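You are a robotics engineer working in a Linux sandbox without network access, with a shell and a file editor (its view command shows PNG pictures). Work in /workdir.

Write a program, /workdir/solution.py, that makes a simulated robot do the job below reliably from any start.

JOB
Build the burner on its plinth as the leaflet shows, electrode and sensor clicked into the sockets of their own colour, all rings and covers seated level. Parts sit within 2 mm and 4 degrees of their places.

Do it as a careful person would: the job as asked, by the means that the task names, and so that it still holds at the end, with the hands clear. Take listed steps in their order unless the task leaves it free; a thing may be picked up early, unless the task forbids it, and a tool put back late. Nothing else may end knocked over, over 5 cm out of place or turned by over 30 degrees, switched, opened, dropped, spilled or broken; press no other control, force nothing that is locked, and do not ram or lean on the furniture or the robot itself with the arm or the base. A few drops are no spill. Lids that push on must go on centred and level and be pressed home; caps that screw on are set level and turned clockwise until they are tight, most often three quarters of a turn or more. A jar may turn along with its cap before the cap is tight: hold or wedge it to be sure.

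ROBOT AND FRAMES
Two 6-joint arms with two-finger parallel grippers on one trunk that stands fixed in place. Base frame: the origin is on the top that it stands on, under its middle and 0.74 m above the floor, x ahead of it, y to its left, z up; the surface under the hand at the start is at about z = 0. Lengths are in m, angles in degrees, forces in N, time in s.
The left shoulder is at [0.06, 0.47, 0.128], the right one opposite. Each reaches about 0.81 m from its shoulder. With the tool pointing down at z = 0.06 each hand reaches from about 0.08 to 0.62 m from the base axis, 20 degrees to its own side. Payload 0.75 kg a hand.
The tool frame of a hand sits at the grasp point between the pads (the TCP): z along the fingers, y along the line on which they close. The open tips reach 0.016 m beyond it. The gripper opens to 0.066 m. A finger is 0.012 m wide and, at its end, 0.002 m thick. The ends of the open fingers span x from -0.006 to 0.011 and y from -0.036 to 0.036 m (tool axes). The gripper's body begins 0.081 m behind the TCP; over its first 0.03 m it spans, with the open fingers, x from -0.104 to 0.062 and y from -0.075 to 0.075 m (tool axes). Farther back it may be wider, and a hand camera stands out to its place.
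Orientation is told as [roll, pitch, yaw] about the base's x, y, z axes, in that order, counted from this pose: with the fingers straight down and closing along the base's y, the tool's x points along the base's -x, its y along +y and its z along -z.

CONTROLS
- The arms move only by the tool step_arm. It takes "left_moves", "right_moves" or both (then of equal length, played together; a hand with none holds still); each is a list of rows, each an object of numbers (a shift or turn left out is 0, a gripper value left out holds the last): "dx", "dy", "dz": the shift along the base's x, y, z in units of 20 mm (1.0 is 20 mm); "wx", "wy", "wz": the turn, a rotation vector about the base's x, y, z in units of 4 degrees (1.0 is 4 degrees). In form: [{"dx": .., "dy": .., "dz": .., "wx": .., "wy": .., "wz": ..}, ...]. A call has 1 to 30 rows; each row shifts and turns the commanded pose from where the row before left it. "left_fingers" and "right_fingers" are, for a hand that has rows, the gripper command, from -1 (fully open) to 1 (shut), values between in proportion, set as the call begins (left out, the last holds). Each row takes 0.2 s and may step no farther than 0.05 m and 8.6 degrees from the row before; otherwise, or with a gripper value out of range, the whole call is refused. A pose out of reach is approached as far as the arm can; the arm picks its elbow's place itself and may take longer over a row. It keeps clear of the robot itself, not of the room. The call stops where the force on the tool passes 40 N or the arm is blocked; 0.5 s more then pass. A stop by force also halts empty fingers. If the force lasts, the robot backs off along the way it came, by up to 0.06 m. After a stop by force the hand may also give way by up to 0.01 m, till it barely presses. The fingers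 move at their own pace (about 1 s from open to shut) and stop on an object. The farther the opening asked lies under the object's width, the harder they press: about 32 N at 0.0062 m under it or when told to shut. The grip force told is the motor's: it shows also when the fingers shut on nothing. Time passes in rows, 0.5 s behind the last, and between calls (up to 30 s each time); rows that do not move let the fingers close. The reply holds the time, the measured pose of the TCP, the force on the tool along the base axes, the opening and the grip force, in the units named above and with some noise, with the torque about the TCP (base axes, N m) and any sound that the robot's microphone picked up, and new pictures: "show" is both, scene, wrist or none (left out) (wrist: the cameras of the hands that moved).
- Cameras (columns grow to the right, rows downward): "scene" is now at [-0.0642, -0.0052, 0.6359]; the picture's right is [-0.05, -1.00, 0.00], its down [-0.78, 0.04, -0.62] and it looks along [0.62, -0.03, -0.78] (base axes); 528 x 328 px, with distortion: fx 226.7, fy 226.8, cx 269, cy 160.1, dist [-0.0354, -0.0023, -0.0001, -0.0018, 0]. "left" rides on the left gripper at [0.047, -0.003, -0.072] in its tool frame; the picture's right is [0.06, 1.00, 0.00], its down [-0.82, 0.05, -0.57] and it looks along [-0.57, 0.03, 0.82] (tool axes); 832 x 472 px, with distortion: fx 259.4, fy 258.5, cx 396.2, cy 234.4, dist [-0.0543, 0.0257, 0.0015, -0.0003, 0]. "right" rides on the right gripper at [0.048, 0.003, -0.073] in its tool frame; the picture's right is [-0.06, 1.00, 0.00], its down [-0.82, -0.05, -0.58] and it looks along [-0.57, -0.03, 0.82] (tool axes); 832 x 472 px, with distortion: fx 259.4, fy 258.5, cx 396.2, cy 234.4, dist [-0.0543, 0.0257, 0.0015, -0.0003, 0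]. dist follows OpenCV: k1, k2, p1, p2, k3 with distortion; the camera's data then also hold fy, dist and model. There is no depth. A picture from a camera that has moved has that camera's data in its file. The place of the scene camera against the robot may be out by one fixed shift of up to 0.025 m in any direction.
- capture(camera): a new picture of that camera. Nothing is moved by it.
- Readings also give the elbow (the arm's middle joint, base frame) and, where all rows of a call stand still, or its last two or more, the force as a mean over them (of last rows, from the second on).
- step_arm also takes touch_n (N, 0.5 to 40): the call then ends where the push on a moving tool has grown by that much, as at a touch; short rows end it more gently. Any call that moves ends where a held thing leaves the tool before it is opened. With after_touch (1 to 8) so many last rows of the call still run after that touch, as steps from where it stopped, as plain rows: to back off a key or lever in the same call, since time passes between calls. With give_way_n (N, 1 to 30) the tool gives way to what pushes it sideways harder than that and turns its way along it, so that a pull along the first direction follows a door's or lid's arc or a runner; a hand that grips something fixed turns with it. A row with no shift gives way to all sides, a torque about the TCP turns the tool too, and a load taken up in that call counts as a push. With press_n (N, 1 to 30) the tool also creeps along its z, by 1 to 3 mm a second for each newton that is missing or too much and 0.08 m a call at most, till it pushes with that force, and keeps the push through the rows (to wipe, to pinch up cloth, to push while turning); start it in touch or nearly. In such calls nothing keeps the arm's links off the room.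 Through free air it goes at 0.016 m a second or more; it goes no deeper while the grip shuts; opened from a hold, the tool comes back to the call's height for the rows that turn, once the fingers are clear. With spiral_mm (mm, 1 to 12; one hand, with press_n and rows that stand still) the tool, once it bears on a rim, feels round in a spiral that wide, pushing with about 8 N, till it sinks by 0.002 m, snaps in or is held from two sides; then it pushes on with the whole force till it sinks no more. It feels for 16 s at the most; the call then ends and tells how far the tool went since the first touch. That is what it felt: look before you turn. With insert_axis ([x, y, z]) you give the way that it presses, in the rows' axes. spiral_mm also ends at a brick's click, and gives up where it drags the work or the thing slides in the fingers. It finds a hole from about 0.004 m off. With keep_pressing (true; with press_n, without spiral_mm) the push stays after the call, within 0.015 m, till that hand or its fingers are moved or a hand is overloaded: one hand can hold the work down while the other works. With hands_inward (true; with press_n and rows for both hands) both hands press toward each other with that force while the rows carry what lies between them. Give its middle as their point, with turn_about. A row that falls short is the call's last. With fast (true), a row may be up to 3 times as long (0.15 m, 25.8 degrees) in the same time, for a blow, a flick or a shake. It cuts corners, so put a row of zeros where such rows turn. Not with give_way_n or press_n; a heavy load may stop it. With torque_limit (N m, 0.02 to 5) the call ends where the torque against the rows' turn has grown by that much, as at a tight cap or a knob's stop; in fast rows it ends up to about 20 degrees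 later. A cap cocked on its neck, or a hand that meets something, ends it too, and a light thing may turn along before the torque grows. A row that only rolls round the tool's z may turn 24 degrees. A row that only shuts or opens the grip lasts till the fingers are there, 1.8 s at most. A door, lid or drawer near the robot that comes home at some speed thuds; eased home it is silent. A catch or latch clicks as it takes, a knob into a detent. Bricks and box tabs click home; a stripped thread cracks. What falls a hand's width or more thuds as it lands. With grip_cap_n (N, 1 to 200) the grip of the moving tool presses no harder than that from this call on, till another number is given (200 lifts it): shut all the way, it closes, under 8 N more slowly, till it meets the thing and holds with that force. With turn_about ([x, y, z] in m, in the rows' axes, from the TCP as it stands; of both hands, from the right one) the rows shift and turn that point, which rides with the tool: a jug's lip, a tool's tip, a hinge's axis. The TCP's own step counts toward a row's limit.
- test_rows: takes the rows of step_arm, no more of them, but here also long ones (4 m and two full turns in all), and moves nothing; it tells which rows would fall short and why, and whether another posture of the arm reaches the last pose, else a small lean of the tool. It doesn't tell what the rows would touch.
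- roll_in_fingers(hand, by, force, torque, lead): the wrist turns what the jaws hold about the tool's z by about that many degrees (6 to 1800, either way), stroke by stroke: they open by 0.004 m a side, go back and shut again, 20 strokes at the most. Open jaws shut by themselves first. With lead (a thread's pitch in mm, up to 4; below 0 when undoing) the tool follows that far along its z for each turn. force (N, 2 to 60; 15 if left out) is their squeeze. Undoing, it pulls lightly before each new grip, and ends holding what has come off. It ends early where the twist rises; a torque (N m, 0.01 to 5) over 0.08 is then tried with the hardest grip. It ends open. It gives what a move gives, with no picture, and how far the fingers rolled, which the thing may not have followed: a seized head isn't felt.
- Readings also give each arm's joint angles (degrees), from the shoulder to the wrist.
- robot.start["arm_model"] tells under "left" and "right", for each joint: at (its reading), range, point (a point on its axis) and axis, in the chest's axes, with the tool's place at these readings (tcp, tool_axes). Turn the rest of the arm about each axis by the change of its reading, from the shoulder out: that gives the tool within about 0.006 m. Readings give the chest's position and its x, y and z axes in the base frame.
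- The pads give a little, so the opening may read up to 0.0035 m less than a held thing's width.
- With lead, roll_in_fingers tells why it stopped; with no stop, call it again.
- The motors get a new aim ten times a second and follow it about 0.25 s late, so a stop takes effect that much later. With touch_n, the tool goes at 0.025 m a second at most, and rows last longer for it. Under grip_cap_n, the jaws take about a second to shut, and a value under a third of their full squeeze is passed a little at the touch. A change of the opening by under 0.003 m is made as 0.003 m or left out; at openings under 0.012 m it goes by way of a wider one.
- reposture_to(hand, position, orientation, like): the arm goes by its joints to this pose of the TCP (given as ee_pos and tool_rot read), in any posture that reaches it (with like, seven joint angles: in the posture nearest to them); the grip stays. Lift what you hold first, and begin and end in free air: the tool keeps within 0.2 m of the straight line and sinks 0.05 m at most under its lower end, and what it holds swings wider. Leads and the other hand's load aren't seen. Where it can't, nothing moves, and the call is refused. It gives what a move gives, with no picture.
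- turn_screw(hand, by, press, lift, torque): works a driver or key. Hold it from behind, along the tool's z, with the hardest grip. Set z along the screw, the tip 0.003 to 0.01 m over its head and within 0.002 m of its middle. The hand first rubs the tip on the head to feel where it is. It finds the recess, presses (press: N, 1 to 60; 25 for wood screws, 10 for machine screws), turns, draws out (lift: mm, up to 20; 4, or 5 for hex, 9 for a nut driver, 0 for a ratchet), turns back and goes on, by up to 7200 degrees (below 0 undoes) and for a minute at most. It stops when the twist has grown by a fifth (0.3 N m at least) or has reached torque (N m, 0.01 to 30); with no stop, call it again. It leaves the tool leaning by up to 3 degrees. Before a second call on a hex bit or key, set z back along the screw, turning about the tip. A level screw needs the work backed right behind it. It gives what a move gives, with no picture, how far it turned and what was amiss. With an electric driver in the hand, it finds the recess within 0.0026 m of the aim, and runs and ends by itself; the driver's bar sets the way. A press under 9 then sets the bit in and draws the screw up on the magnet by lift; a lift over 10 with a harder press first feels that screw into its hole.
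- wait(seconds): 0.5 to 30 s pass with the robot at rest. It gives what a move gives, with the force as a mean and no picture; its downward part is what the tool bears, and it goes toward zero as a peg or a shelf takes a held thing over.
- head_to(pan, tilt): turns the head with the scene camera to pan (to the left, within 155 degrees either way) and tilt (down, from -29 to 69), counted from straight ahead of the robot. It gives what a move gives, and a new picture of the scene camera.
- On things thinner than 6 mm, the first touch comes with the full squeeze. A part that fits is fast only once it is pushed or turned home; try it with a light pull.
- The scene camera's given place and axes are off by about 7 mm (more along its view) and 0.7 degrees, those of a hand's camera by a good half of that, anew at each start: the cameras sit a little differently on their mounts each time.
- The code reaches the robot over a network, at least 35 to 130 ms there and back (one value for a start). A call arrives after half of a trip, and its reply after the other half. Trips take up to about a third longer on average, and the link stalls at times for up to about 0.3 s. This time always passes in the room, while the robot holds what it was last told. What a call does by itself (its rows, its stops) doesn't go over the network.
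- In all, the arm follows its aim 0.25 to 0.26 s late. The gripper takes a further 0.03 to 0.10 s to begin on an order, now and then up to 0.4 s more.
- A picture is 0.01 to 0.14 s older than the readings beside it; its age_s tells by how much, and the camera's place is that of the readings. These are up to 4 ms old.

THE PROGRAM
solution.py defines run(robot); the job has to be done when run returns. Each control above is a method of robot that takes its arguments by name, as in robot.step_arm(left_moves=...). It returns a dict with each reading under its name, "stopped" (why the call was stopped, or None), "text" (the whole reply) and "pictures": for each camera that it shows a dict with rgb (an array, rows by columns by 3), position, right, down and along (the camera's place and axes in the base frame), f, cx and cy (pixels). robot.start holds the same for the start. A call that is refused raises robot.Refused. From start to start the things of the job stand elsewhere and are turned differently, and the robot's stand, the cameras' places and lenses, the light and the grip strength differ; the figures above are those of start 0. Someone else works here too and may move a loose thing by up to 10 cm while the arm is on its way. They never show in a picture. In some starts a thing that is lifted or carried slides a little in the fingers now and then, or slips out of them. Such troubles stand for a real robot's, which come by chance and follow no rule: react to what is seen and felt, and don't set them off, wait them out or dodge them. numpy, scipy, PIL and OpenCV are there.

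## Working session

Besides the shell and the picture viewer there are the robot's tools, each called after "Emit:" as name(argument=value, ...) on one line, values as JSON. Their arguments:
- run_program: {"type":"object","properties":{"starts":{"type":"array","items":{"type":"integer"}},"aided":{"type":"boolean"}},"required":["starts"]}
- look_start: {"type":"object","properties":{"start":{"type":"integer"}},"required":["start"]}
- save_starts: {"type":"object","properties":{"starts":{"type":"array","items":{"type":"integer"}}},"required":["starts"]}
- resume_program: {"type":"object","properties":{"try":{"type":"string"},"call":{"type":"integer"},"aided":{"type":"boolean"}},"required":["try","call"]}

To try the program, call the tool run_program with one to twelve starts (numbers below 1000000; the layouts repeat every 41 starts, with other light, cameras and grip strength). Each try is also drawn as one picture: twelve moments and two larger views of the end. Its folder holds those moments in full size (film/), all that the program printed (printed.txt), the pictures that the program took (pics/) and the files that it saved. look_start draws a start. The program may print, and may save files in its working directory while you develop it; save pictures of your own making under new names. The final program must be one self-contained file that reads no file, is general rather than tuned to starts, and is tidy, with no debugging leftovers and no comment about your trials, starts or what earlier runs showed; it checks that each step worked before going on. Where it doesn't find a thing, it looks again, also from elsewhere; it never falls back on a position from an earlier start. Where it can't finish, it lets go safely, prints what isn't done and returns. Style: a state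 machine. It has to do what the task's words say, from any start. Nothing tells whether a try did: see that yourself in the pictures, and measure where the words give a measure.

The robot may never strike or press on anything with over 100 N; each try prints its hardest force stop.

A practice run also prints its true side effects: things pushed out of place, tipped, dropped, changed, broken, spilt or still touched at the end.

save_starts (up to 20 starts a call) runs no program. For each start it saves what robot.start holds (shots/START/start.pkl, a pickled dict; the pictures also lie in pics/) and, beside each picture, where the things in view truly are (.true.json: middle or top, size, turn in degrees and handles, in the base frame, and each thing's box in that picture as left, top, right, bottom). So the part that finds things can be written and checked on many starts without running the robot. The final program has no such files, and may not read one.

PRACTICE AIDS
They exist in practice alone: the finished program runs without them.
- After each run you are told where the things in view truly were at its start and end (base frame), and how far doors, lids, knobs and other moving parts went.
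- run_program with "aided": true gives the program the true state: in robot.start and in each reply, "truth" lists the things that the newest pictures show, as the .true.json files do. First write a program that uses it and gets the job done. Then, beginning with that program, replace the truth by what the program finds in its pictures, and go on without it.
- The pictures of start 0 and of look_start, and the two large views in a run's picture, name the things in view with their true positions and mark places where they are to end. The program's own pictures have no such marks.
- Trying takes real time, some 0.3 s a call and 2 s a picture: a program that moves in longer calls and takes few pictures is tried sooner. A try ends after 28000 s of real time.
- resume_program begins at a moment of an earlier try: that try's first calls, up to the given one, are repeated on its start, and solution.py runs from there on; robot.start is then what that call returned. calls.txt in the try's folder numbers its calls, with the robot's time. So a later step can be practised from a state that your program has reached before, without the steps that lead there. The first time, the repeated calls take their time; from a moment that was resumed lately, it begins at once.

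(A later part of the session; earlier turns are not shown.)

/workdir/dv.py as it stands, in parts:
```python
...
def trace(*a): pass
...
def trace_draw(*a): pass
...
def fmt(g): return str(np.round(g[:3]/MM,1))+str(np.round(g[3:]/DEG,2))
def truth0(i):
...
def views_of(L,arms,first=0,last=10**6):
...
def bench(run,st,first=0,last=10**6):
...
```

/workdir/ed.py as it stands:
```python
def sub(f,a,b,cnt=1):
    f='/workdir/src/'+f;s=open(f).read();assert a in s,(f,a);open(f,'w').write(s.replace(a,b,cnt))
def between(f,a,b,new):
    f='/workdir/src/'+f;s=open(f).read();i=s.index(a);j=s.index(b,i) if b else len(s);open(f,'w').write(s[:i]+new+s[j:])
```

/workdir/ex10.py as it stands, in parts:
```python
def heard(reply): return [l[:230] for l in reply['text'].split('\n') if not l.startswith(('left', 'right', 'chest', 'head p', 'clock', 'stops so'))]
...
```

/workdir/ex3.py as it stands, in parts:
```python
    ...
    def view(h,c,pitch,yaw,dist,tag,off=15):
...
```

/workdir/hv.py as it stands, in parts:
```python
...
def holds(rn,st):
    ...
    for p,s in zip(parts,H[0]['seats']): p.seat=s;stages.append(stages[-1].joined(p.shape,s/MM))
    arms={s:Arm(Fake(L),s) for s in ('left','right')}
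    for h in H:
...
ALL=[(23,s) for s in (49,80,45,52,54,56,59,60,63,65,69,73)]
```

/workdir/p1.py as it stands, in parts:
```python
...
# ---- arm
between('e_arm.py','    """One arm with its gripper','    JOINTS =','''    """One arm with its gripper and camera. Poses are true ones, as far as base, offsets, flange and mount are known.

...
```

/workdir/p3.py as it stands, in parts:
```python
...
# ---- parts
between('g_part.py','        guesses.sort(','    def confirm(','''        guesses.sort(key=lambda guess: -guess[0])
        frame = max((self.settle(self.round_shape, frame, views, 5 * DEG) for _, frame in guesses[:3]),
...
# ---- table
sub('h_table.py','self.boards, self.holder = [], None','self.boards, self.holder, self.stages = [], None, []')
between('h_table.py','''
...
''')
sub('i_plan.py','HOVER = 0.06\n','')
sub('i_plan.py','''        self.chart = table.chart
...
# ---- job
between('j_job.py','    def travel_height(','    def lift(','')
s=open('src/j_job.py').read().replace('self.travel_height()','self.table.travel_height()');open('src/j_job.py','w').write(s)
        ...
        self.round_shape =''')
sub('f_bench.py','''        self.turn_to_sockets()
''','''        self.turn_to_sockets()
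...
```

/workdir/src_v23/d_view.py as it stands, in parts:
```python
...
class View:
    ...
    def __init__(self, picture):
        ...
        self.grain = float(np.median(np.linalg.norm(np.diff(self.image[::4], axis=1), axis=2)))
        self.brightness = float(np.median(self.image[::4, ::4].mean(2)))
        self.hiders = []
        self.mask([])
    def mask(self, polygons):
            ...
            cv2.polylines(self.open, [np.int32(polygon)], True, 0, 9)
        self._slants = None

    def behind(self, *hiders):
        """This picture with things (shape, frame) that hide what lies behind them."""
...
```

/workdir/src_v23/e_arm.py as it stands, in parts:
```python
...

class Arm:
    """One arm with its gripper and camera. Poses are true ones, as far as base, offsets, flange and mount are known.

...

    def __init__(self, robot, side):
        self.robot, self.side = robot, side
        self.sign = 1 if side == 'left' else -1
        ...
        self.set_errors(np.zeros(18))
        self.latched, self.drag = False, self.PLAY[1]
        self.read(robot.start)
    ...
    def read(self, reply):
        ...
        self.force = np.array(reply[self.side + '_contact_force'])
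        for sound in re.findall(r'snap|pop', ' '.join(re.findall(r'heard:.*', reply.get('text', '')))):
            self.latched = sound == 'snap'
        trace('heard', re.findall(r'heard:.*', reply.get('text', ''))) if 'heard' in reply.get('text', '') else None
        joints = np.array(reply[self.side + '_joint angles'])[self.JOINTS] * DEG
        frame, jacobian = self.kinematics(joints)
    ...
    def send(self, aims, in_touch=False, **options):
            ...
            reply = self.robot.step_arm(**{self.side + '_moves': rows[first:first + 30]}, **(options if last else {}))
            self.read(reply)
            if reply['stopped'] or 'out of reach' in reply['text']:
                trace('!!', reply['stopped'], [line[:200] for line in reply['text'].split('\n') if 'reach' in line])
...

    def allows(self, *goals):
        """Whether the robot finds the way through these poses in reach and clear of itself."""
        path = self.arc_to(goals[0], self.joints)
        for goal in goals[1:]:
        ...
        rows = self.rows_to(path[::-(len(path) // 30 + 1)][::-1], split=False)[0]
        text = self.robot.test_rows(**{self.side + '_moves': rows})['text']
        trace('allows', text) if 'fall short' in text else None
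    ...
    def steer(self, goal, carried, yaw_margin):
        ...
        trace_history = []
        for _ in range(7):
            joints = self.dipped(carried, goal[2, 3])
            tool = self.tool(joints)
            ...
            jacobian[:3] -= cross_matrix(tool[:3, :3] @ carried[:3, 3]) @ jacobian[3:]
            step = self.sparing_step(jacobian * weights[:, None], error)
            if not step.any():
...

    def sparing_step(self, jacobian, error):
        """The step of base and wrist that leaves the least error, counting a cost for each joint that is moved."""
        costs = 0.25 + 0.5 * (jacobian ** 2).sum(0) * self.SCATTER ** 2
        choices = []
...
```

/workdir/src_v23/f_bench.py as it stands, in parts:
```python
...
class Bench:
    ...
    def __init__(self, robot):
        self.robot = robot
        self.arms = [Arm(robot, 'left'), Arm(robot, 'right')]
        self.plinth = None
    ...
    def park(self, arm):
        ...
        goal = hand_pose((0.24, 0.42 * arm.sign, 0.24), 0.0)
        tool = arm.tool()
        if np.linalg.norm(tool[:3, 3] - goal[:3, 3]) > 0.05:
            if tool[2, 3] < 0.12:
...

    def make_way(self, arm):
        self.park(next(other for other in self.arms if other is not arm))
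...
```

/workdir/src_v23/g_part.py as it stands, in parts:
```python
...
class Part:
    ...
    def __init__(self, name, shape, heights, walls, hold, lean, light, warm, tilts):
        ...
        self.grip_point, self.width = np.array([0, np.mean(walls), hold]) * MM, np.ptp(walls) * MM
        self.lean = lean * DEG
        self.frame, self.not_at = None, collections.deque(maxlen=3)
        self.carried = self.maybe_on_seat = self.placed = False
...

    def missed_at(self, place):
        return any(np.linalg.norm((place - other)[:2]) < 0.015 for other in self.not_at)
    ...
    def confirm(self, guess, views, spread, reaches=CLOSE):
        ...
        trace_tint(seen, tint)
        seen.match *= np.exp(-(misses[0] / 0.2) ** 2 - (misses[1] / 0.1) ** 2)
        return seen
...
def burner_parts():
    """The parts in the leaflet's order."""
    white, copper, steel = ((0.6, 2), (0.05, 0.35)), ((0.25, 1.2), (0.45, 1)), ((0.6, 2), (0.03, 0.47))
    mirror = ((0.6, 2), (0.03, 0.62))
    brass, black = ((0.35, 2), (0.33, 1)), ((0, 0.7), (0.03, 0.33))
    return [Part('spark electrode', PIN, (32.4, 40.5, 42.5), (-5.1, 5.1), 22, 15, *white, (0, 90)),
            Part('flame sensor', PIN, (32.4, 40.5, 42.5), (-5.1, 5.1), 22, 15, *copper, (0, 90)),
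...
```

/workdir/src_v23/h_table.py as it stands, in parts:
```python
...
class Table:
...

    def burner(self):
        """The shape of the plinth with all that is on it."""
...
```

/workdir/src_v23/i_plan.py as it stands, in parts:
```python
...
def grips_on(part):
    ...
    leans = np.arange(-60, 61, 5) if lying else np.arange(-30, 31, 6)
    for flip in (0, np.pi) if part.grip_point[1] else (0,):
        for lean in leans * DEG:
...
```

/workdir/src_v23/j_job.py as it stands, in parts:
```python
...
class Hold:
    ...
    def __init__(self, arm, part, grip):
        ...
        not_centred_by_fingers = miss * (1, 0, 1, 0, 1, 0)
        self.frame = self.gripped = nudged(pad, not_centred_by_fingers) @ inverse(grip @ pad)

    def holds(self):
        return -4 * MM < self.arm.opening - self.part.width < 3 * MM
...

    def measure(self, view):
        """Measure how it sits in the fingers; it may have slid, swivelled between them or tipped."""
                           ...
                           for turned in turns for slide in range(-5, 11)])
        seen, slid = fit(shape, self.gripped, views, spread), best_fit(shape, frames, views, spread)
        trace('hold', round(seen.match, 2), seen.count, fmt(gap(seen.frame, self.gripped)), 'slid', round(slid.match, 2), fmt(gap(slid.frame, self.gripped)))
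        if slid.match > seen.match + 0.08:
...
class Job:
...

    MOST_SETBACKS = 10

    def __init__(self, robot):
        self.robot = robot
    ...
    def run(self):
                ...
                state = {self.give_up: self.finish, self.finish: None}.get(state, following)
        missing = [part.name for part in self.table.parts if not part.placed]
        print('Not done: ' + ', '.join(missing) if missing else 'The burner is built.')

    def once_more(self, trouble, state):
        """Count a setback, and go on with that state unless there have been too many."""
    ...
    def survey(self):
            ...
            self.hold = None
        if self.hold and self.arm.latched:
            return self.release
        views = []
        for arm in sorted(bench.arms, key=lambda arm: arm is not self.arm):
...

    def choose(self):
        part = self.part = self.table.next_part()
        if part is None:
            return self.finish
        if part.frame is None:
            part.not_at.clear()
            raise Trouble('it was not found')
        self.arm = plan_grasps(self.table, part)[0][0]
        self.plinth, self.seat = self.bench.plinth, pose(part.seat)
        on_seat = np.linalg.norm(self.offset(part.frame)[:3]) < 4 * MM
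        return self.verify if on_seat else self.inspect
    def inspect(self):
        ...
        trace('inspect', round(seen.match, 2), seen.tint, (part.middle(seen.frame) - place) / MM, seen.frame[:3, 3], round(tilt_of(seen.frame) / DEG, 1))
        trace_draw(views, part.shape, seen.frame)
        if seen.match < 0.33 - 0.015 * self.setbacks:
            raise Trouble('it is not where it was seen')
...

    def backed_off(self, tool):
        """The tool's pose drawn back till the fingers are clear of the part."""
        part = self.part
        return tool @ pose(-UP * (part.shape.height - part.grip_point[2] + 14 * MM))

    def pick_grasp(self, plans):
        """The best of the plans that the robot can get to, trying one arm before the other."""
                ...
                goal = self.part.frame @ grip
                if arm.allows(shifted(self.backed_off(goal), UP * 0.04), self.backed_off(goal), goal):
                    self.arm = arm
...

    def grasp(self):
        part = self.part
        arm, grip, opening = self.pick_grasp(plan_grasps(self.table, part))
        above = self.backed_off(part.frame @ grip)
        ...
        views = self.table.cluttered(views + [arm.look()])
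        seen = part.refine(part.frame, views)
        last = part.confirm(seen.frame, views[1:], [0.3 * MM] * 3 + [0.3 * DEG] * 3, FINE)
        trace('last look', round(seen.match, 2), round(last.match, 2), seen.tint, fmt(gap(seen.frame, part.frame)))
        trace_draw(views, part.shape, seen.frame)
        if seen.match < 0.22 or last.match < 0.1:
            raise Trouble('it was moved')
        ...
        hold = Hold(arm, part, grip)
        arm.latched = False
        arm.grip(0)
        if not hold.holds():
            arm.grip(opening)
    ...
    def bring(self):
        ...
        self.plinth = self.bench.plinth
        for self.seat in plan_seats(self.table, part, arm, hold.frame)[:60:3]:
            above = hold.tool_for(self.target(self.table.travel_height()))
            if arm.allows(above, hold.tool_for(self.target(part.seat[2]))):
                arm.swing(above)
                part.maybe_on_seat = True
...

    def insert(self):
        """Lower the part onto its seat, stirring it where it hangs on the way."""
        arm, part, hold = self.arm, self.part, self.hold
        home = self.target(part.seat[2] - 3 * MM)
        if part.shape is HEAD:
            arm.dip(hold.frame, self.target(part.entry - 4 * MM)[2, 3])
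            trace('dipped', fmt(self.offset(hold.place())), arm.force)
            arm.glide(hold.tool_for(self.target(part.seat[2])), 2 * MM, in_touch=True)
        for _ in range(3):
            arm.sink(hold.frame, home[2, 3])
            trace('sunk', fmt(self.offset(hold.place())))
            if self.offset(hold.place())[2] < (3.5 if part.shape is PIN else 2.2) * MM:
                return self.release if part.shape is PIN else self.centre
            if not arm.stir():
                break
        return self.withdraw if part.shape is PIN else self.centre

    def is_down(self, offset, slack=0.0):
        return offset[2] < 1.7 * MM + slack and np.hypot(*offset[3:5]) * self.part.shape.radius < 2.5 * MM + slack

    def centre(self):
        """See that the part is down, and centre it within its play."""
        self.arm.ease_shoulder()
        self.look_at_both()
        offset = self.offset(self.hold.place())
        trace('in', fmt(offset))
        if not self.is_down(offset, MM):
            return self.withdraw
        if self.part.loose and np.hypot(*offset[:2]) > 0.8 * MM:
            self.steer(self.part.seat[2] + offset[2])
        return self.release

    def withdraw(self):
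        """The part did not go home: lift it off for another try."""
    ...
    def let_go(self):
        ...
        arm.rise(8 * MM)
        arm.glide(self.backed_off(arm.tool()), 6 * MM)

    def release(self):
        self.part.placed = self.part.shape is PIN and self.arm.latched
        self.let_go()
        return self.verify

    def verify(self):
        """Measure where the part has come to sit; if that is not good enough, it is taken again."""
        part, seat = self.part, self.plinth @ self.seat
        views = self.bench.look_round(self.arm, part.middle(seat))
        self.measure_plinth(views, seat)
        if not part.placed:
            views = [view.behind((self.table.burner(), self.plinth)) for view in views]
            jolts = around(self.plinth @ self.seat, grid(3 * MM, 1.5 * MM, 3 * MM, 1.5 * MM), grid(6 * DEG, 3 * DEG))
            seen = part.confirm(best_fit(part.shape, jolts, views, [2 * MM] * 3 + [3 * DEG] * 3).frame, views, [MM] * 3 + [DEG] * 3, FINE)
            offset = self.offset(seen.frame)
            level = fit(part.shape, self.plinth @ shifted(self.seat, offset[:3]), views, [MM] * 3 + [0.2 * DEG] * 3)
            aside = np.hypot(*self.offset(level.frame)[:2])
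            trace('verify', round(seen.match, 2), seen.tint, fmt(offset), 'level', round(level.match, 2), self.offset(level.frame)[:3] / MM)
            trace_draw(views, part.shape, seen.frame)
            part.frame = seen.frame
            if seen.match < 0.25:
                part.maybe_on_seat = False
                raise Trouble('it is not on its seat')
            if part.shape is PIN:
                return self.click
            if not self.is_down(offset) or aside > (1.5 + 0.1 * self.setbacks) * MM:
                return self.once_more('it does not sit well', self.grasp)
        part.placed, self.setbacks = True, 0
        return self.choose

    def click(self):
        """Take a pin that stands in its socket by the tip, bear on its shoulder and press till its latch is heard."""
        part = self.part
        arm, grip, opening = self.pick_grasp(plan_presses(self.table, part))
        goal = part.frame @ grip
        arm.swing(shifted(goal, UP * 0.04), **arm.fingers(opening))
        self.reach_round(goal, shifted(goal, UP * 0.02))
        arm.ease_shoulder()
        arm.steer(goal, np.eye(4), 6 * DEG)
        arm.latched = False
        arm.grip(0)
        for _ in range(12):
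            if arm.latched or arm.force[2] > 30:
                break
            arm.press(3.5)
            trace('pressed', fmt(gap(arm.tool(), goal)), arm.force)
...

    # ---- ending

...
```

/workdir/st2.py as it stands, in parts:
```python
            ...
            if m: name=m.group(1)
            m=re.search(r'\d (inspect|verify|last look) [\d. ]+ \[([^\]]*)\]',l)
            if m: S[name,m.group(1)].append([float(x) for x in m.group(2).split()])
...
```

```bash
cd /workdir; cat > p4.py <<'E'
from ed import *
# ---- ear
sub('e_arm.py','''class Arm:
    """One arm''','''class Ear:
    """Counts by their sounds how many pins are latched: a latch snaps as it takes and pops as it lets go."""

    def __init__(self):
        self.latched = 0

    def listen(self, reply):
        for sound in re.findall(r'snap|pop', ' '.join(re.findall(r'heard:.*', reply['text']))):
            self.latched = min(self.latched + 1, len(SOCKETS)) if sound == 'snap' else max(self.latched - 1, 0)
        trace('heard', re.findall(r'heard:.*', reply['text']), self.latched) if 'heard' in reply['text'] else None
        return reply


class Arm:
    """One arm''')
sub('e_arm.py','''    def __init__(self, robot, side):
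        self.robot, self.side = robot, side''','''    def __init__(self, robot, side, ear):
        self.robot, self.side, self.ear = robot, side, ear''')
sub('e_arm.py','self.latched, self.drag = False, self.PLAY[1]','self.drag = self.PLAY[1]')
between('e_arm.py',"        for sound in re.findall(r'snap|pop', ' '.join(re.findall(r'heard:.*', reply.get(","        joints = np.array(reply[self.side + '_joint angles'])",'')
sub('e_arm.py','''            self.read(reply)
''','''            self.read(self.ear.listen(reply))
''')
sub('f_bench.py','''        self.robot = robot
        self.arms = [Arm(robot, 'left'), Arm(robot, 'right')]''','''        self.robot, self.ear = robot, Ear()
        self.arms = [Arm(robot, side, self.ear) for side in ('left', 'right')]''')
# ---- margin to the trunk
between('e_arm.py','    def allows(','        path = self.arc_to(goals[0]','''    def allows(self, *goals, margin=0.0):
        """Whether the robot finds the way through these poses in reach and clear of itself, by that margin."""
        goals = [shifted(goal, -margin * away_from_trunk(goal)) for goal in goals]
''')
sub('e_arm.py',"text = self.robot.test_rows(**{self.side + '_moves': rows})['text']","text = self.ear.listen(self.robot.test_rows(**{self.side + '_moves': rows}))['text']")
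sub('e_arm.py','''class Ear:''','''def away_from_trunk(frame):
    return unit(frame[:3, 3] * (1, 1, 0))


class Ear:''')
between('f_bench.py','        tool = arm.tool()\n        if np.linalg.norm(tool','    def make_way','''        if np.linalg.norm(gap(goal, arm.tool())[:3]) < 0.05:
            return
        if arm.tool()[2, 3] < 0.12:
            arm.rise(0.135 - arm.tool()[2, 3])
        for _ in range(3):
            if arm.tool()[2, 3] > 0.11 and arm.allows(goal):
                break
            arm.glide(shifted(arm.tool(), 0.04 * UP + 0.03 * away_from_trunk(arm.tool())), in_touch=True)
        arm.swing(goal)

''')
# ---- steering ends on a measured step
sub('e_arm.py','''        for _ in range(7):
            joints = self.dipped(carried, goal[2, 3])''','''        for reluctance in np.linspace(1, 5, 12):
            joints = self.dipped(carried, goal[2, 3])''')
sub('e_arm.py','self.sparing_step(jacobian * weights[:, None], error)','self.sparing_step(jacobian * weights[:, None], error, reluctance)')
sub('e_arm.py','def sparing_step(self, jacobian, error):','def sparing_step(self, jacobian, error, reluctance):')
sub('e_arm.py','costs = 0.25 + 0.5 * (jacobian ** 2).sum(0) * self.SCATTER ** 2','costs = reluctance * (0.25 + 0.5 * (jacobian ** 2).sum(0) * self.SCATTER ** 2)')
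# ---- brightness without the fingers
sub('d_view.py','''        self.brightness = float(np.median(self.image[::4, ::4].mean(2)))
''','')
sub('d_view.py','''        self._slants = None

    def behind''','''        self.brightness = float(np.median(self.image[::4, ::4][self.open[::4, ::4] > 0].mean(1)))
        self._slants = None

    def behind''')
# ---- hold
between('j_job.py','        self.frame = self.gripped = nudged(pad','    def holds(self)','''        frame = nudged(pad, not_centred_by_fingers) @ inverse(grip @ pad)
        middle = carry(frame, UP * part.grip_point[2]) - PAD
        swung_into_line = turn(UP * middle[0] / middle[1]) if part.by_wall else None
        self.frame = self.gripped = pose(PAD, swung_into_line) @ pose(-PAD) @ frame

''')
between('j_job.py','    def measure(self, view):','        seen, slid = fit(','''    def slips(self):
        """The frames that it may have come to by sliding, swivelling, tipping or swinging between the fingers."""
        closing, down = np.array([0.0, 1, 0]), -UP @ self.arm.tool()[:3, :3]
        across = np.cross(closing, down)
        tips, swings, offsets = (range(-8, 9, 2), range(-4, 5, 2), [0]) if self.part.by_wall else ([0], [0], range(-3, 4))
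        turns = np.array(list(itertools.product(tips, range(-15, 16, 3), swings))) @ (across, closing, down) * DEG
        shifts = np.array(list(itertools.product(offsets, range(-5, 11)))) @ (across, down) * MM
        return around(pose(PAD), shifts, turns) @ pose(-PAD) @ self.gripped

    def measure(self, view):
        """Measure how it sits in the fingers."""
        self.check()
        views, shape = [view.seen_from(self.arm.tool(view.joints))], self.part.shape
        spread = np.array((0.6, 0.6, 0.6, 2, 2, 2) if self.part.by_wall else (0.6, 0.3, 0.6, 0.7, 2, 0.7)) * np.repeat((MM, DEG), 3)
''')
sub('j_job.py','best_fit(shape, frames, views, spread)\n        trace(\'hold\'','best_fit(shape, self.slips(), views, spread, 5)\n        trace(\'hold\'')
sub('g_part.py','''        self.lean = lean * DEG
''','''        self.by_wall, self.lean = min(walls) > 0, lean * DEG
''')
sub('i_plan.py','if part.grip_point[1] else (0,)','if part.by_wall else (0,)')
E
python3 p4.py; sed -i 's/Arm(Fake(L),s)/Arm(Fake(L),s,None)/' hv.py
cat > t31.py <<'E'
from hv import *
import dv,collections
R=collections.defaultdict(list);t=time.time()
class A:
    def __init__(s,h): s.h=h;s.opening=h['opening']
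    def tool(s,j=None): return s.h['now'] if j is None else np.eye(4)
for rn,st in ALL[int(sys.argv[1])::2]:
    key=None
    for h in holds(rn,st):
        p=h['p'];v=h['view']()
        if h['taken'].tobytes()!=key:
            key=h['taken'].tobytes();H=Hold.__new__(Hold);H.part=p;f=h['gripped'];m=carry(f,UP*p.grip_point[2])-PAD
            H.gripped=pose(PAD,turn(UP*m[0]/m[1]) if p.by_wall else None)@pose(-PAD)@f
        H.arm=A(h);g=H.gripped;t0=time.time();H.measure(v);dt=time.time()-t0
        m0,m1=[fit(p.shape,f,[v],[1e-5]*6,(1.5,)).match for f in (h['after'],H.frame)]
        d=gap(H.frame,h['after']);R[p.name].append((m0,m1,dt))
        if np.linalg.norm(d[:3])>1.2*MM or m1<0.33: print(st,h['call'],p.name,round(m0,2),round(m1,2),fmt(d),'slid' if g is not H.gripped else '')
for k,v in R.items(): print(k,np.mean(v,0),np.min(v,0))
E
export OMP_NUM_THREADS=1 OPENBLAS_NUM_THREADS=1; python3 t31.py 0 > o1.txt 2>&1 & python3 t31.py 1 > o2.txt 2>&1; wait; cat o1.txt o2.txt
```

```text
49 171 flame sensor 0.44 0.39 [-2.1  0.1  0.2][-0.07 -2.97  0.01] slid
45 87 spark electrode 0.46 0.46 [-0.7 -0.1  1.9][-0.2   1.06  0.02] slid
45 90 spark electrode 0.51 0.52 [-0.7 -0.1  1.8][-0.17  0.98  0.01] 
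45 95 spark electrode 0.51 0.53 [-0.7 -0.1  1.8][-0.2   0.95  0.02] 
45 97 spark electrode 0.5 0.52 [-0.7 -0.1  1.9][-0.21  1.41  0.01] 
45 98 spark electrode 0.5 0.52 [-0.7 -0.1  1.9][-0.19  1.28  0.01] 
45 521 black cover 0.44 0.59 [-0.6 -0.1  1.1][ 0.03 -1.55 -0.  ] 
54 432 brass ring 0.29 0.46 [ 1.   0.  -1.7][0.06 1.68 1.44] slid
54 617 black cover 0.29 0.29 [ 0.9  0.1 -1.9][ 0.08 11.03  0.01] 
54 622 black cover 0.51 0.58 [-1.9  0.2  2.8][ 0.11 -4.02 -0.01] 
54 629 black cover 0.61 0.63 [-1.1 -0.   1.6][-0.07 -2.44  0.01] 
54 634 black cover 0.65 0.6 [-1.1 -0.1  1.5][-0.12 -2.4   0.01] 
54 655 black cover 0.39 0.53 [-1.3  0.1  2.2][-0.27 -4.78 -0.03] slid
59 89 spark electrode 0.43 0.46 [-0.6  0.   1.1][-0.03  0.41  0.  ] slid
59 92 spark electrode 0.47 0.48 [-0.4  0.   1.1][-0.05  0.5   0.  ] 
59 100 spark electrode 0.48 0.46 [-1.1 -0.   2.3][-0.1   0.89  0.01] slid
59 108 spark electrode 0.43 0.44 [-0.9 -0.1  2.2][-0.05  1.02  0.  ] 
59 116 spark electrode 0.48 0.5 [-0.9 -0.   2.2][-0.07  1.39  0.  ] 
59 654 black cover 0.37 0.56 [-1.8  0.1  3.5][-0.06 -2.52  0.03] slid
59 659 black cover 0.36 0.46 [-1.8  0.1  3.4][ 0.14 -2.79 -0.06] 
59 663 black cover 0.43 0.47 [-1.6 -0.   2.7][ 0.05 -2.03 -0.02] slid
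59 667 black cover 0.33 0.45 [-2.3 -0.1  2.1][ 0.01  1.92 -0.  ] slid
63 393 black ring 0.31 0.32 [ 0.  0. -0.][0.01 0.03 0.16] 
63 401 black ring 0.3 0.32 [ 0.2  0.1 -0.3][-0.32  0.58  0.19] 
63 494 black cover 0.29 0.29 [0. 0. 0.][0. 0. 0.] 
69 89 spark electrode 0.28 0.26 [-0.2 -0.   0.8][-0.06  0.7   0.  ] 
69 416 flame sensor 0.37 0.33 [-0.7  0.   2.1][-0.12  0.96  0.02] slid
69 419 flame sensor 0.38 0.36 [-0.7  0.   2.1][-0.2   1.16  0.03] 
69 424 flame sensor 0.4 0.38 [-0.6 -0.   2. ][-0.12  1.15  0.02] 
69 432 flame sensor 0.36 0.33 [-0.7 -0.   2. ][-0.14  0.96  0.02] 
69 667 black ring 0.3 0.29 [-0.1  0.   0. ][ 0.08 -0.02  0.01] 
69 669 black ring 0.31 0.31 [ 0. -0. -0.][-0.    0.01  0.02] 
69 761 black cover 0.29 0.29 [0. 0. 0.][0. 0. 0.] 
69 772 black cover 0.3 0.3 [0. 0. 0.][0. 0. 0.] 
spark electrode [0.44 0.45 0.08] [0.28 0.26 0.08]
flame sensor [0.43 0.42 0.08] [0.35 0.33 0.07]
mixing tube [0.57 0.58 0.09] [0.46 0.46 0.08]
spoked head [0.53 0.54 0.36] [0.34 0.47 0.32]
brass ring [0.44 0.46 0.28] [0.26 0.33 0.24]
black ring [0.41 0.44 0.27] [0.24 0.29 0.24]
brass crown [0.55 0.55 0.12] [0.4  0.4  0.11]
black cover [0.49 0.51 0.08] [0.29 0.29 0.07]
80 525 black cover 0.55 0.65 [ 0.7  0.1 -1.3][ 0.14  1.85 -0.03] slid
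80 530 black cover 0.49 0.6 [ 0.7  0.1 -1.4][ 0.2   2.04 -0.04] 
80 533 black cover 0.56 0.64 [ 0.6  0.1 -1.3][ 0.38  1.86 -0.08] 
80 544 black cover 0.47 0.59 [ 0.8  0.  -1.5][ 0.25  2.09 -0.05] 
52 82 spark electrode 0.35 0.38 [-0.6 -0.   1.1][-0.05  0.2   0.  ] slid
52 85 spark electrode 0.37 0.38 [-0.5 -0.   1.1][-0.08  0.45  0.01] 
52 90 spark electrode 0.52 0.51 [-0.5 -0.   1.1][-0.04  0.55  0.  ] 
52 98 spark electrode 0.47 0.46 [-0.5 -0.1  1.2][-0.07  0.46  0.01] 
52 293 mixing tube 0.5 0.68 [-1.8  0.   0.5][-0.01 -2.4   0.  ] slid
56 553 brass ring 0.29 0.47 [-1.3  0.   0.3][ 0.2  -0.05 -0.25] slid
56 556 brass ring 0.31 0.4 [-0.8  0.5  0.9][ 0.27  1.99 -0.29] 
56 564 brass ring 0.31 0.46 [-1.1  0.3  1.6][-0.77  0.81 -0.25] 
56 572 brass ring 0.31 0.47 [-1.2  0.2  1.5][-1.08  0.43 -0.25] 
56 576 brass ring 0.35 0.44 [-1.3  0.1  1.4][-1.15  0.03 -0.24] 
56 743 black cover 0.5 0.4 [-0.9  0.   1.2][ 0.07 -0.81 -0.  ] 
56 747 black cover 0.46 0.45 [-0.6  0.1  1.4][-0.06 -0.84  0.01] 
60 274 spoked head 0.21 0.58 [ 2.1 -0.2 -2. ][-0.77 -0.83 -3.21] 
60 277 spoked head 0.19 0.54 [ 2.2 -0.2 -1.8][-0.98 -0.85 -2.82] 
60 285 spoked head 0.19 0.53 [ 2.2 -0.2 -1.9][-0.54 -0.68 -3.45] 
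60 293 spoked head 0.17 0.53 [ 3.1 -0.3 -1.8][ 1.65 -0.19 -3.8 ] 
60 296 spoked head 0.18 0.54 [ 2.1 -0.2 -1.9][-0.77 -0.85 -3.22] 
60 524 black cover 0.38 0.52 [-0.5 -0.   1.9][-0.29 -0.64  0.02] slid
60 529 black cover 0.57 0.46 [-0.9 -0.2  1.6][-0.22 -2.65  0.01] 
60 537 black cover 0.42 0.48 [-1.3 -0.2  1.4][-0.29 -1.12  0.01] slid
60 541 black cover 0.44 0.5 [-0.9 -0.1  1.3][-0.13 -2.57  0.  ] 
65 89 spark electrode 0.4 0.4 [-0.6 -0.   1.1][-0.12  0.31  0.01] slid
65 377 brass ring 0.32 0.32 [ 0.4  0.1 -0.6][ 0.96 -0.95 -1.44] slid
65 410 brass ring 0.33 0.32 [ 0.  0. -0.][ 0.02  0.02 -1.4 ] 
73 101 spark electrode 0.37 0.45 [ 5.8  0.2 -0.7][-0.15  9.28  0.04] slid
73 187 flame sensor 0.42 0.48 [-2.2 -0.1  3.3][-0.21  0.46  0.03] slid
73 192 flame sensor 0.49 0.48 [-1.7 -0.2  3.4][-0.01  1.19  0.  ] 
73 193 flame sensor 0.48 0.44 [-1.8 -0.2  3.3][ 0.05  1.07 -0.01] 
73 576 black cover 0.56 0.48 [-0.3 -0.1  1.7][ 0.04  0.44 -0.  ] 
73 585 black cover 0.53 0.48 [-0.7  0.1  1. ][ 0.18 -1.28 -0.01] 
73 589 black cover 0.55 0.55 [-0.3 -0.1  1.4][ 0.06  0.21 -0.  ] 
spark electrode [0.46 0.46 0.09] [0.35 0.36 0.08]
flame sensor [0.44 0.45 0.08] [0.26 0.4  0.08]
mixing tube [0.59 0.61 0.09] [0.45 0.47 0.08]
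spoked head [0.49 0.55 0.35] [0.17 0.38 0.31]
brass ring [0.41 0.44 0.29] [0.29 0.32 0.25]
black ring [0.46 0.47 0.27] [0.33 0.33 0.25]
brass crown [0.58 0.58 0.12] [0.52 0.52 0.1 ]
black cover [0.57 0.58 0.08] [0.37 0.37 0.07]
```

```bash
cd /workdir; cat > p5.py <<'E'
from ed import *
J='j_job.py'
sub(J,'''        if self.hold and self.arm.latched:
            return self.release
''','''        if self.hold and bench.ear.latched > len(table.set_pins()):
            return self.release
''')
between(J,'    def choose(self):','        if part is None:','''    def choose(self):
        self.plinth = self.bench.plinth
        if self.bench.ear.latched < len(self.table.set_pins()):
            return self.latch
        part = self.part = self.table.next_part()
''')
sub(J,'''        self.plinth, self.seat = self.bench.plinth, pose(part.seat)
''','''        self.seat = pose(part.seat)
''')
sub(J,'if seen.match < 0.33 - 0.015 * self.setbacks:','if seen.match < part.least_match - 0.01 * self.setbacks:')
between(J,'    def pick_grasp(self, plans):','    def grasp(self):','''    def pick_grasp(self, part, plans):
        """The best of the plans that the robot can get to, trying one arm before the other."""
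        for arm, margin in itertools.product(sorted(self.bench.arms, key=lambda arm: arm is not plans[0][0]), self.MARGINS):
            for _, grip, opening in [plan for plan in plans if plan[0] is arm][:25]:
                self.bench.make_way(arm)
                goal = part.frame @ grip
                above = part.backed_off(goal)
                if arm.allows(shifted(above, UP * 0.04), above, goal, margin=margin):
                    self.arm = arm
                    return arm, grip, opening
        raise Trouble('it is out of reach')

''')
between(J,'    def backed_off(self, tool):','    def pick_grasp','')
sub('g_part.py','''    def missed_at(''','''    def backed_off(self, tool):
        """The pose of a tool that grips it, drawn back till the fingers are clear."""
        return tool @ pose(-UP * (self.shape.height - self.grip_point[2] + 14 * MM))

    def missed_at(''')
s=open('src/'+J).read().replace('self.backed_off(arm.tool())','self.part.backed_off(arm.tool())').replace('self.backed_off(','part.backed_off(');open('src/'+J,'w').write(s)
sub(J,'self.pick_grasp(plan_grasps(self.table, part))','self.pick_grasp(part, plan_grasps(self.table, part))')
sub(J,'''    MOST_SETBACKS = 10
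''','''    MOST_SETBACKS = 10
    MARGINS = (12 * MM, 0.0)
''')
between(J,"        seen = part.refine(part.frame, views)\n","        trace_draw(views, part.shape, seen.frame)\n        if seen.match < 0.22","""        seen = fit(part.shape, part.settle(part.shape, part.frame, views, DEG).frame, views, [MM] * 3 + [DEG] * 3, FINE)
        last = fit(part.shape, seen.frame, views[1:], [0.3 * MM] * 3 + [0.3 * DEG] * 3, FINE)
        trace('last look', round(seen.match, 2), round(last.match, 2), np.round(tint_of(part.round_shape, seen.frame, views), 2), fmt(gap(seen.frame, part.frame)))
""")
sub(J,"if seen.match < 0.22 or last.match < 0.1:","if seen.match < 0.22 or last.match < 0.15:")
sub(J,'''        arm.latched = False
        arm.grip(0)
        if not hold''','''        arm.grip(0)
        if not hold''')
sub(J,'''        for self.seat in plan_seats(self.table, part, arm, hold.frame)[:60:3]:''','''        for margin, self.seat in itertools.product(self.MARGINS, plan_seats(self.table, part, arm, hold.frame)[:60:3]):''')
sub(J,'hold.tool_for(self.target(part.seat[2]))):\n                arm.swing','hold.tool_for(self.target(part.seat[2])), margin=margin):\n                arm.swing')
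between(J,'    def insert(self):','    def withdraw(self):','''    def insert(self):
        """Lower the part onto its seat, stirring it where it hangs on the way."""
        arm, part, hold = self.arm, self.part, self.hold
        if part.shape is HEAD:
            arm.dip(hold.frame, self.target(part.entry - 4 * MM)[2, 3])
            trace('dipped', fmt(self.offset(hold.place())), arm.force)
            arm.glide(hold.tool_for(self.target(part.seat[2])), 2 * MM, in_touch=True)
        gave_way = True
        for _ in range(4):
            arm.sink(hold.frame, self.target(part.seat[2] - 3 * MM)[2, 3])
            trace('sunk', fmt(self.offset(hold.place())))
            if part.shape is not PIN:
                self.look_at_both()
                trace('in', fmt(self.offset(hold.place())))
            if part.is_down(self.offset(hold.place()), 0.8 * MM):
                return self.centre
            if not gave_way:
                break
            gave_way = arm.stir()
        return self.withdraw

    def centre(self):
        """Centre a ring or a cover within its play."""
        offset = self.offset(self.hold.place())
        if self.part.loose and np.hypot(*offset[:2]) > 0.8 * MM:
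            self.arm.ease_shoulder()
            self.steer(self.part.seat[2] + offset[2])
        return self.release

''')
sub('g_part.py','''    def missed_at(''','''    def is_down(self, offset, slack=0.0):
        """Whether it is low and level enough at that offset from its seat; a pin stands higher till it is latched."""
        rise, rocking = offset[2], np.hypot(*offset[3:5]) * self.shape.radius
        return rise < (2.7 if self.shape is PIN else 1.7) * MM + slack and rocking < 2.5 * MM + slack

    def missed_at(''')
sub(J,'''        self.part.placed = self.part.shape is PIN and self.arm.latched
''','')
between(J,'    def verify(self):','    # ---- ending','''    def verify(self):
        """Measure where the part has come to sit; if that is not good enough, it is taken again."""
        part, seat = self.part, self.plinth @ self.seat
        views = self.bench.look_round(self.arm, part.middle(seat))
        self.measure_plinth(views, seat)
        views = [view.behind((self.table.burner(), self.plinth)) for view in views]
        jolts = around(self.plinth @ self.seat, grid(3 * MM, 1.5 * MM, 3 * MM, 1.5 * MM), grid(6 * DEG, 3 * DEG))
        seen = part.confirm(best_fit(part.shape, jolts, views, [2 * MM] * 3 + [3 * DEG] * 3).frame, views, [MM] * 3 + [DEG] * 3, FINE)
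        offset = self.offset(seen.frame)
        level = fit(part.shape, self.plinth @ shifted(self.seat, offset[:3]), views, [MM] * 3 + [0.2 * DEG] * 3)
        aside = np.hypot(*self.offset(level.frame)[:2])
        trace('verify', round(seen.match, 2), seen.tint, fmt(offset), 'level', round(level.match, 2), self.offset(level.frame)[:3] / MM)
        trace_draw(views, part.shape, seen.frame)
        part.frame = seen.frame
        if seen.match < 0.25:
            part.maybe_on_seat = False
            raise Trouble('it is not on its seat')
        if part.shape is not PIN and not (part.is_down(offset) and aside < (1.5 + 0.1 * self.setbacks) * MM):
            return self.once_more('it does not sit well', self.grasp)
        part.placed = True
        if part.shape is not PIN:
            self.setbacks = 0
        return self.choose

    def latch(self):
        """Press the pins in the sockets, the newest first, till all are heard to be latched."""
        pins = self.table.set_pins()
        for pin in reversed(pins):
            if self.bench.ear.latched < len(pins):
                self.click(pin)
        if self.bench.ear.latched >= len(pins):
            self.setbacks = 0
            return self.choose
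        if self.part is not pins[-1]:
            raise Trouble('a pin has come unlatched')
        self.part.placed = False
        return self.once_more('it does not click', self.inspect)

    def click(self, pin):
        """Take a pin by its tip, bear on its shoulder and press till its latch is heard."""
        ear, latched = self.bench.ear, self.bench.ear.latched
        pin.frame = self.plinth @ pose(pin.seat + UP * 1.3 * MM)
        arm, grip, opening = self.pick_grasp(pin, plan_presses(self.table, pin))
        goal = pin.frame @ grip
        arm.swing(shifted(goal, UP * 0.04), **arm.fingers(opening))
        self.reach_round(goal, shifted(goal, UP * 0.02))
        arm.ease_shoulder()
        arm.steer(goal, np.eye(4), 6 * DEG)
        arm.grip(0)
        for _ in range(12):
            if ear.latched > latched or arm.force[2] > 30:
                break
            arm.press(3.5)
            trace('pressed', fmt(gap(arm.tool(), goal)), arm.force)
        arm.relax()
        arm.grip(opening)
        arm.rise(0.02)

''')
sub(J,'''        missing = [part.name for part in self.table.parts if not part.placed]
''','''        missing = [part.name for part in self.table.parts if not part.placed]
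        if self.bench.ear.latched < len(SOCKETS):
            missing.append('latching both pins')
''')
sub('h_table.py','''    def burner(self):''','''    def set_pins(self):
        """The pins that stand in their sockets."""
        return [part for part in self.parts if part.shape is PIN and part.placed]

    def burner(self):''')
sub('g_part.py','''        self.by_wall, self.lean''','''        self.least_match = {PIN: 0.28, TUBE: 0.33}.get(shape, 0.25)
        self.by_wall, self.lean''')
sub('g_part.py',"white, copper, steel = ((0.6, 2), (0.05, 0.35)), ((0.25, 1.2), (0.45, 1)), ((0.6, 2), (0.03, 0.47))","white, copper, steel = ((0.6, 3), (0.05, 0.35)), ((0.25, 1.4), (0.43, 1)), ((0.6, 3), (0.03, 0.47))")
E
python3 p5.py; grep -n "latched\|is_down\|backed_off" src/*.py | cut -c1-160; python3 build.py dev
cat > t32.py <<'E'
# brightness of pictures: whole against unmasked, by state
from dv import *
import re,collections
R=collections.defaultdict(list)
for st in (69,52,56,63):
    b,V,L=bench(23,st,60)
    S=[(int(l.split()[0]),l.split()[3]) for l in open(f'runs/023_start{st}/notes.txt') if ' == ' in l]
    for v in V: R[[n for c,n in S if c<v.call][-1]].append(v.brightness/np.median(v.image[::4,::4].mean(2)))
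    del V,b
for k,v in R.items(): print(k,np.percentile(v,[0,10,50,90,100]))
E
python3 t32.py
```

```text
src/e_arm.py:14:    """Counts by their sounds how many pins are latched: a latch snaps as it takes and pops as it lets go."""
src/e_arm.py:17:        self.latched = 0
src/e_arm.py:21:            self.latched = min(self.latched + 1, len(SOCKETS)) if sound == 'snap' else max(self.latched - 1, 0)
src/e_arm.py:22:        trace('heard', re.findall(r'heard:.*', reply['text']), self.latched) if 'heard' in reply['text'] else None
src/g_part.py:29:    def backed_off(self, tool):
src/g_part.py:33:    def is_down(self, offset, slack=0.0):
src/g_part.py:34:        """Whether it is low and level enough at that offset from its seat; a pin stands higher till it is latched."""
src/j_job.py:78:        if self.bench.ear.latched < len(SOCKETS):
src/j_job.py:102:        if self.hold and bench.ear.latched > len(table.set_pins()):
src/j_job.py:119:        if self.bench.ear.latched < len(self.table.set_pins()):
src/j_job.py:155:                above = part.backed_off(goal)
src/j_job.py:164:        above = part.backed_off(part.frame @ grip)
src/j_job.py:176:        self.reach_round(part.frame @ grip, part.backed_off(part.frame @ grip))
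src/j_job.py:285:            if part.is_down(self.offset(hold.place()), 0.8 * MM):
src/j_job.py:316:        arm.glide(self.part.backed_off(arm.tool()), 6 * MM)
src/j_job.py:339:        if part.shape is not PIN and not (part.is_down(offset) and aside < (1.5 + 0.1 * self.setbacks) * MM):
src/j_job.py:347:        """Press the pins in the sockets, the newest first, till all are heard to be latched."""
src/j_job.py:350:            if self.bench.ear.latched < len(pins):
src/j_job.py:352:        if self.bench.ear.latched >= len(pins):
src/j_job.py:356:            raise Trouble('a pin has come unlatched')
src/j_job.py:362:        ear, latched = self.bench.ear, self.bench.ear.latched
src/j_job.py:372:            if ear.latched > latched or arm.force[2] > 30:
1799 lines
survey [1.1  1.14 1.25 2.05 2.31]
inspect [1.04 1.1  1.19 1.3  1.5 ]
grasp [1.07 1.12 1.39 2.24 2.77]
lift [1.08 1.12 1.39 2.25 3.39]
bring [1.14 1.26 1.52 3.36 3.83]
align [1.15 1.24 1.76 3.24 3.81]
verify [1.12 1.17 1.25 1.37 1.67]
centre [1.14 1.28 2.02 2.86 3.7 ]
withdraw [1.34 1.34 1.34 1.34 1.34]
```

```bash
cd /workdir; cat > t33.py <<'E'
from dv import *
import re,collections
R=collections.defaultdict(list)
for st in (49,80,45,52,54,56,59,60,63,65,69,73)[int(sys.argv[1])::2]:
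    b,V,L=bench(23,st,0,75)
    N=open(f'runs/023_start{st}/notes.txt').read().split('\n')
    S=[(int(l.split()[0]),l.split()[3],' '.join(l.split()[4:])) for l in N if ' == ' in l]
    c0=[c for c,n,_ in S if n=='survey'][0];c1=[c for c,n,_ in S if n=='choose'][0]
    cal=[v for v in V if v.call<=c0][-12:];sv=views_of(L,b.arms,c0+1,c1)
    ref={a.side:np.median([v.brightness for v in sv if v.arm is a]) for a in b.arms}
    top=Shape([((0,0),[(62,30.8),(88,30.8)])])
    ref2={a.side:np.median(np.vstack([v.colours(top,b.plinth) for v in cal if v.arm is a]).mean(1)) for a in b.arms}
    tb=Table(b);b.views=cal;tb.assign_sockets();P={p.name:p for p in tb.parts};done=set()
    def rec(p,kind,f,views):
        C=[(v,v.colours(p.round_shape,f)) for v in views]
        if not sum(len(c) for v,c in C): return
        R[p.name,kind].append([np.median(np.vstack([c/g(v) for v,c in C]),0).mean() for g in (lambda v:np.median(v.image[::4,::4].mean(2)),lambda v:v.brightness,lambda v:ref[v.arm.side],lambda v:ref2[v.arm.side])])
    for l in N:
        m=re.match(r'(\d+) \S+ (inspect|verify) ([\d.]+) (.*)',l)
        if not m or float(m.group(3))<0.3: continue
        call=int(m.group(1));p=P[[n for c,s,n in S if c<call][-1]];vs=views_of(L,b.arms,call-4,call)[-2:]
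        if m.group(2)=='inspect':
            f=pose([float(x) for x in re.findall(r'\[([^\]]*)\]',l)[2].split()]);rec(p,'inspect',f,vs)
            if p.name not in done: rec(p,'survey',f,sv);done.add(p.name)
        else: rec(p,'verify',b.plinth@pose(p.seat),[v.behind((tb.stages[tb.parts.index(p)],b.plinth)) for v in vs])
    print(st,ref,ref2,flush=True);del V,sv,cal,b,tb
pickle.dump(dict(R),open(f'/tmp/tint{sys.argv[1]}.pkl','wb'))
E
export OMP_NUM_THREADS=1 OPENBLAS_NUM_THREADS=1; python3 t33.py 0 > o1.txt 2>&1 & python3 t33.py 1 > o2.txt 2>&1; wait; cat o1.txt o2.txt | sed 's/np.float[0-9]*//g' | cut -c1-150; python3 - <<'E'
import pickle,numpy as np
np.set_printoptions(precision=2,suppress=True)
A,B=[pickle.load(open(f'/tmp/tint{i}.pkl','rb')) for i in (0,1)]
for k in sorted(A):
    v=np.array(A[k]+B[k]);print(*k,len(v),*[np.array([c.min(),c.max()]) for c in v.T])
E
```

```text
49 {'left': (136.94297790527344), 'right': (91.27182388305664)} {'left': (139.1106), 'right': (139.86673)}
45 {'left': (138.67019653320312), 'right': (106.64315032958984)} {'left': (166.13295), 'right': (157.50407)}
54 {'left': (128.67176055908203), 'right': (121.8865852355957)} {'left': (180.50151), 'right': (182.12006)}
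59 {'left': (104.78178787231445), 'right': (114.17513656616211)} {'left': (131.36308), 'right': (159.09885)}
63 {'left': (114.33849334716797), 'right': (110.78132629394531)} {'left': (126.09128), 'right': (155.56757)}
69 {'left': (106.35350036621094), 'right': (100.69434356689453)} {'left': (125.69657), 'right': (138.84415)}
80 {'left': (138.94784545898438), 'right': (115.40383529663086)} {'left': (154.6248), 'right': (164.05109)}
52 {'left': (112.29585647583008), 'right': (111.05113220214844)} {'left': (149.6024), 'right': (173.28389)}
56 {'left': (125.30004501342773), 'right': (106.27809143066406)} {'left': (142.87927), 'right': (147.85437)}
60 {'left': (103.66062927246094), 'right': (105.28010940551758)} {'left': (121.80374), 'right': (167.16841)}
65 {'left': (118.91883850097656), 'right': (112.40694046020508)} {'left': (138.03711), 'right': (156.8761)}
73 {'left': (145.4052276611328), 'right': (137.6314239501953)} {'left': (168.49547), 'right': (185.95242)}
black cover inspect 14 [0.34 0.56] [0.3  0.43] [0.26 0.4 ] [0.17 0.28]
black cover survey 12 [0.37 0.61] [0.3  0.48] [0.3  0.53] [0.22 0.38]
black cover verify 14 [0.33 0.63] [0.28 0.44] [0.28 0.39] [0.19 0.26]
black ring inspect 13 [0.36 0.43] [0.3  0.34] [0.24 0.27] [0.16 0.2 ]
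black ring survey 12 [0.36 0.39] [0.29 0.33] [0.29 0.33] [0.19 0.25]
black ring verify 13 [0.33 0.7 ] [0.28 0.48] [0.29 0.42] [0.21 0.28]
brass crown inspect 12 [0.51 0.79] [0.44 0.73] [0.37 0.67] [0.25 0.48]
brass crown survey 12 [0.52 0.77] [0.45 0.68] [0.42 0.63] [0.28 0.47]
brass crown verify 13 [0.61 1.53] [0.47 1.05] [0.54 0.9 ] [0.35 0.58]
brass ring inspect 13 [0.64 0.84] [0.5  0.74] [0.49 0.65] [0.42 0.57]
brass ring survey 12 [0.76 0.95] [0.63 0.73] [0.63 0.73] [0.51 0.71]
brass ring verify 12 [0.77 1.04] [0.63 0.83] [0.64 0.85] [0.56 0.63]
flame sensor inspect 19 [0.65 0.79] [0.61 0.7 ] [0.52 0.63] [0.35 0.46]
flame sensor survey 12 [0.79 0.91] [0.67 0.78] [0.65 0.77] [0.42 0.54]
flame sensor verify 13 [0.66 0.87] [0.53 0.67] [0.59 0.73] [0.4  0.53]
mixing tube inspect 14 [0.63 1.27] [0.56 0.83] [0.46 0.82] [0.37 0.61]
mixing tube survey 12 [0.8  1.13] [0.63 0.87] [0.67 0.89] [0.5  0.74]
mixing tube verify 12 [0.75 1.05] [0.59 0.81] [0.66 0.86] [0.51 0.65]
spark electrode inspect 12 [1.16 1.34] [0.99 1.11] [0.88 1.05] [0.6  0.75]
spark electrode survey 12 [1.22 1.47] [0.99 1.26] [0.99 1.23] [0.66 0.84]
spark electrode verify 12 [0.93 1.25] [0.75 0.98] [0.77 0.94] [0.54 0.67]
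spoked head inspect 12 [1.01 1.24] [0.87 1.01] [0.71 0.85] [0.52 0.77]
spoked head survey 12 [0.94 1.27] [0.78 0.96] [0.74 0.97] [0.64 0.78]
spoked head verify 12 [1.05 1.39] [0.88 1.08] [0.82 1.02] [0.7  0.92]
```

```bash
cd /workdir; cat > p6.py <<'E'
from ed import *
between('g_part.py',"    white, copper, steel = ","    return [Part('spark","""    white, copper = ((0.55, 3), (0.05, 0.35)), ((0.3, 1.15), (0.43, 1))
    steel, mirror = ((0.55, 3), (0.03, 0.47)), ((0.5, 3), (0.03, 0.62))
    brass, black = ((0.33, 3), (0.33, 1)), ((0, 0.56), (0.03, 0.33))
""")
sub('g_part.py','(misses[0] / 0.2)','(misses[0] / 0.16)')
E
python3 p6.py; cat > t34.py <<'E'
# search regression: t34.py run:start ...
from dv import *
import dv,re
for a in sys.argv[1:]:
    rn,st=map(int,a.split(':'))
    N=open(f'runs/{rn:03d}_start{st}/notes.txt').read().split('\n')
    S=[(int(l.split()[0]),l.split()[3]) for l in N if ' == ' in l]
    c0=[c for c,n in S if n=='survey'][0];c1=[c for c,n in S if n=='choose'][0]
    b,V,L=bench(rn,st,0,c1);tb=Table(b);b.views=[v for v in V if v.call<=c0][-12:];tb.assign_sockets();V=[v for v in V if v.call>c0]
    out=[];dv.trace=lambda *a: out.append(a)
    tb.find_plinth(V);tb.find_fixtures(V);tb.search_all(V)
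    T=np.array([v['centre'] for k,v in truth0(st%41).items()])
    print(st,*[f"{o[1].split()[-1]} {o[2]:.2f}/{np.linalg.norm(T-o[3][0],axis=1).min()*1e3:.0f}" if o[3] else o[1]+' NONE' for o in out if o[0]=='search'],flush=True)
    del V,b,tb
E
export OMP_NUM_THREADS=1 OPENBLAS_NUM_THREADS=1; python3 t34.py 23:49 23:80 23:45 23:52 23:54 23:56 21:20 > o1.txt 2>&1 & python3 t34.py 23:59 23:60 23:63 23:65 23:69 23:73 > o2.txt 2>&1; wait; cat o1.txt o2.txt
```

```text
49 ring 0.58/3 head 0.49/4 ring 0.49/5 cover 0.57/2 crown 0.51/9 tube 0.50/3 electrode 0.75/2 sensor 0.71/2
80 ring 0.59/7 head 0.46/4 ring 0.48/4 cover 0.61/5 crown 0.55/6 tube 0.44/4 electrode 0.75/7 sensor 0.95/7
45 ring 0.61/7 head 0.57/4 ring 0.52/3 cover 0.83/6 crown 0.55/8 tube 0.48/3 electrode 0.93/7 sensor 0.84/7
52 ring 0.56/8 head 0.60/9 ring 0.47/11 cover 0.74/5 crown 0.58/7 tube 0.55/8 electrode 0.71/9 sensor 0.87/7
54 ring 0.57/3 head 0.49/3 ring 0.52/3 cover 0.76/3 crown 0.59/3 tube 0.48/2 electrode 0.89/3 sensor 0.81/2
56 ring 0.59/2 head 0.53/3 ring 0.50/3 cover 0.71/2 crown 0.56/2 tube 0.48/1 electrode 0.84/2 sensor 1.00/1
20 ring 0.58/4 head 0.52/5 ring 0.52/6 cover 0.69/6 crown 0.57/4 tube 0.31/182 electrode 0.82/3 sensor 0.83/4
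59 ring 0.58/2 head 0.52/2 ring 0.48/2 cover 0.62/3 crown 0.48/2 tube 0.44/2 electrode 0.86/1 sensor 0.99/1
60 ring 0.59/7 head 0.54/8 ring 0.51/9 cover 0.65/7 crown 0.57/6 tube 0.54/8 electrode 0.71/7 sensor 0.91/6
63 ring 0.59/5 head 0.58/5 ring 0.51/5 cover 0.77/4 crown 0.58/4 tube 0.55/3 electrode 0.72/5 sensor 0.87/5
65 ring 0.59/6 head 0.41/5 ring 0.43/3 cover 0.84/6 crown 0.59/9 tube 0.42/3 electrode 0.90/8 sensor 0.81/8
69 ring 0.50/4 head 0.49/3 ring 0.50/3 cover 0.69/4 crown 0.54/5 tube 0.44/2 electrode 0.71/5 sensor 0.67/4
73 ring 0.66/4 head 0.58/8 ring 0.55/6 cover 0.83/3 crown 0.59/5 tube 0.56/5 electrode 0.86/5 sensor 1.06/5
```

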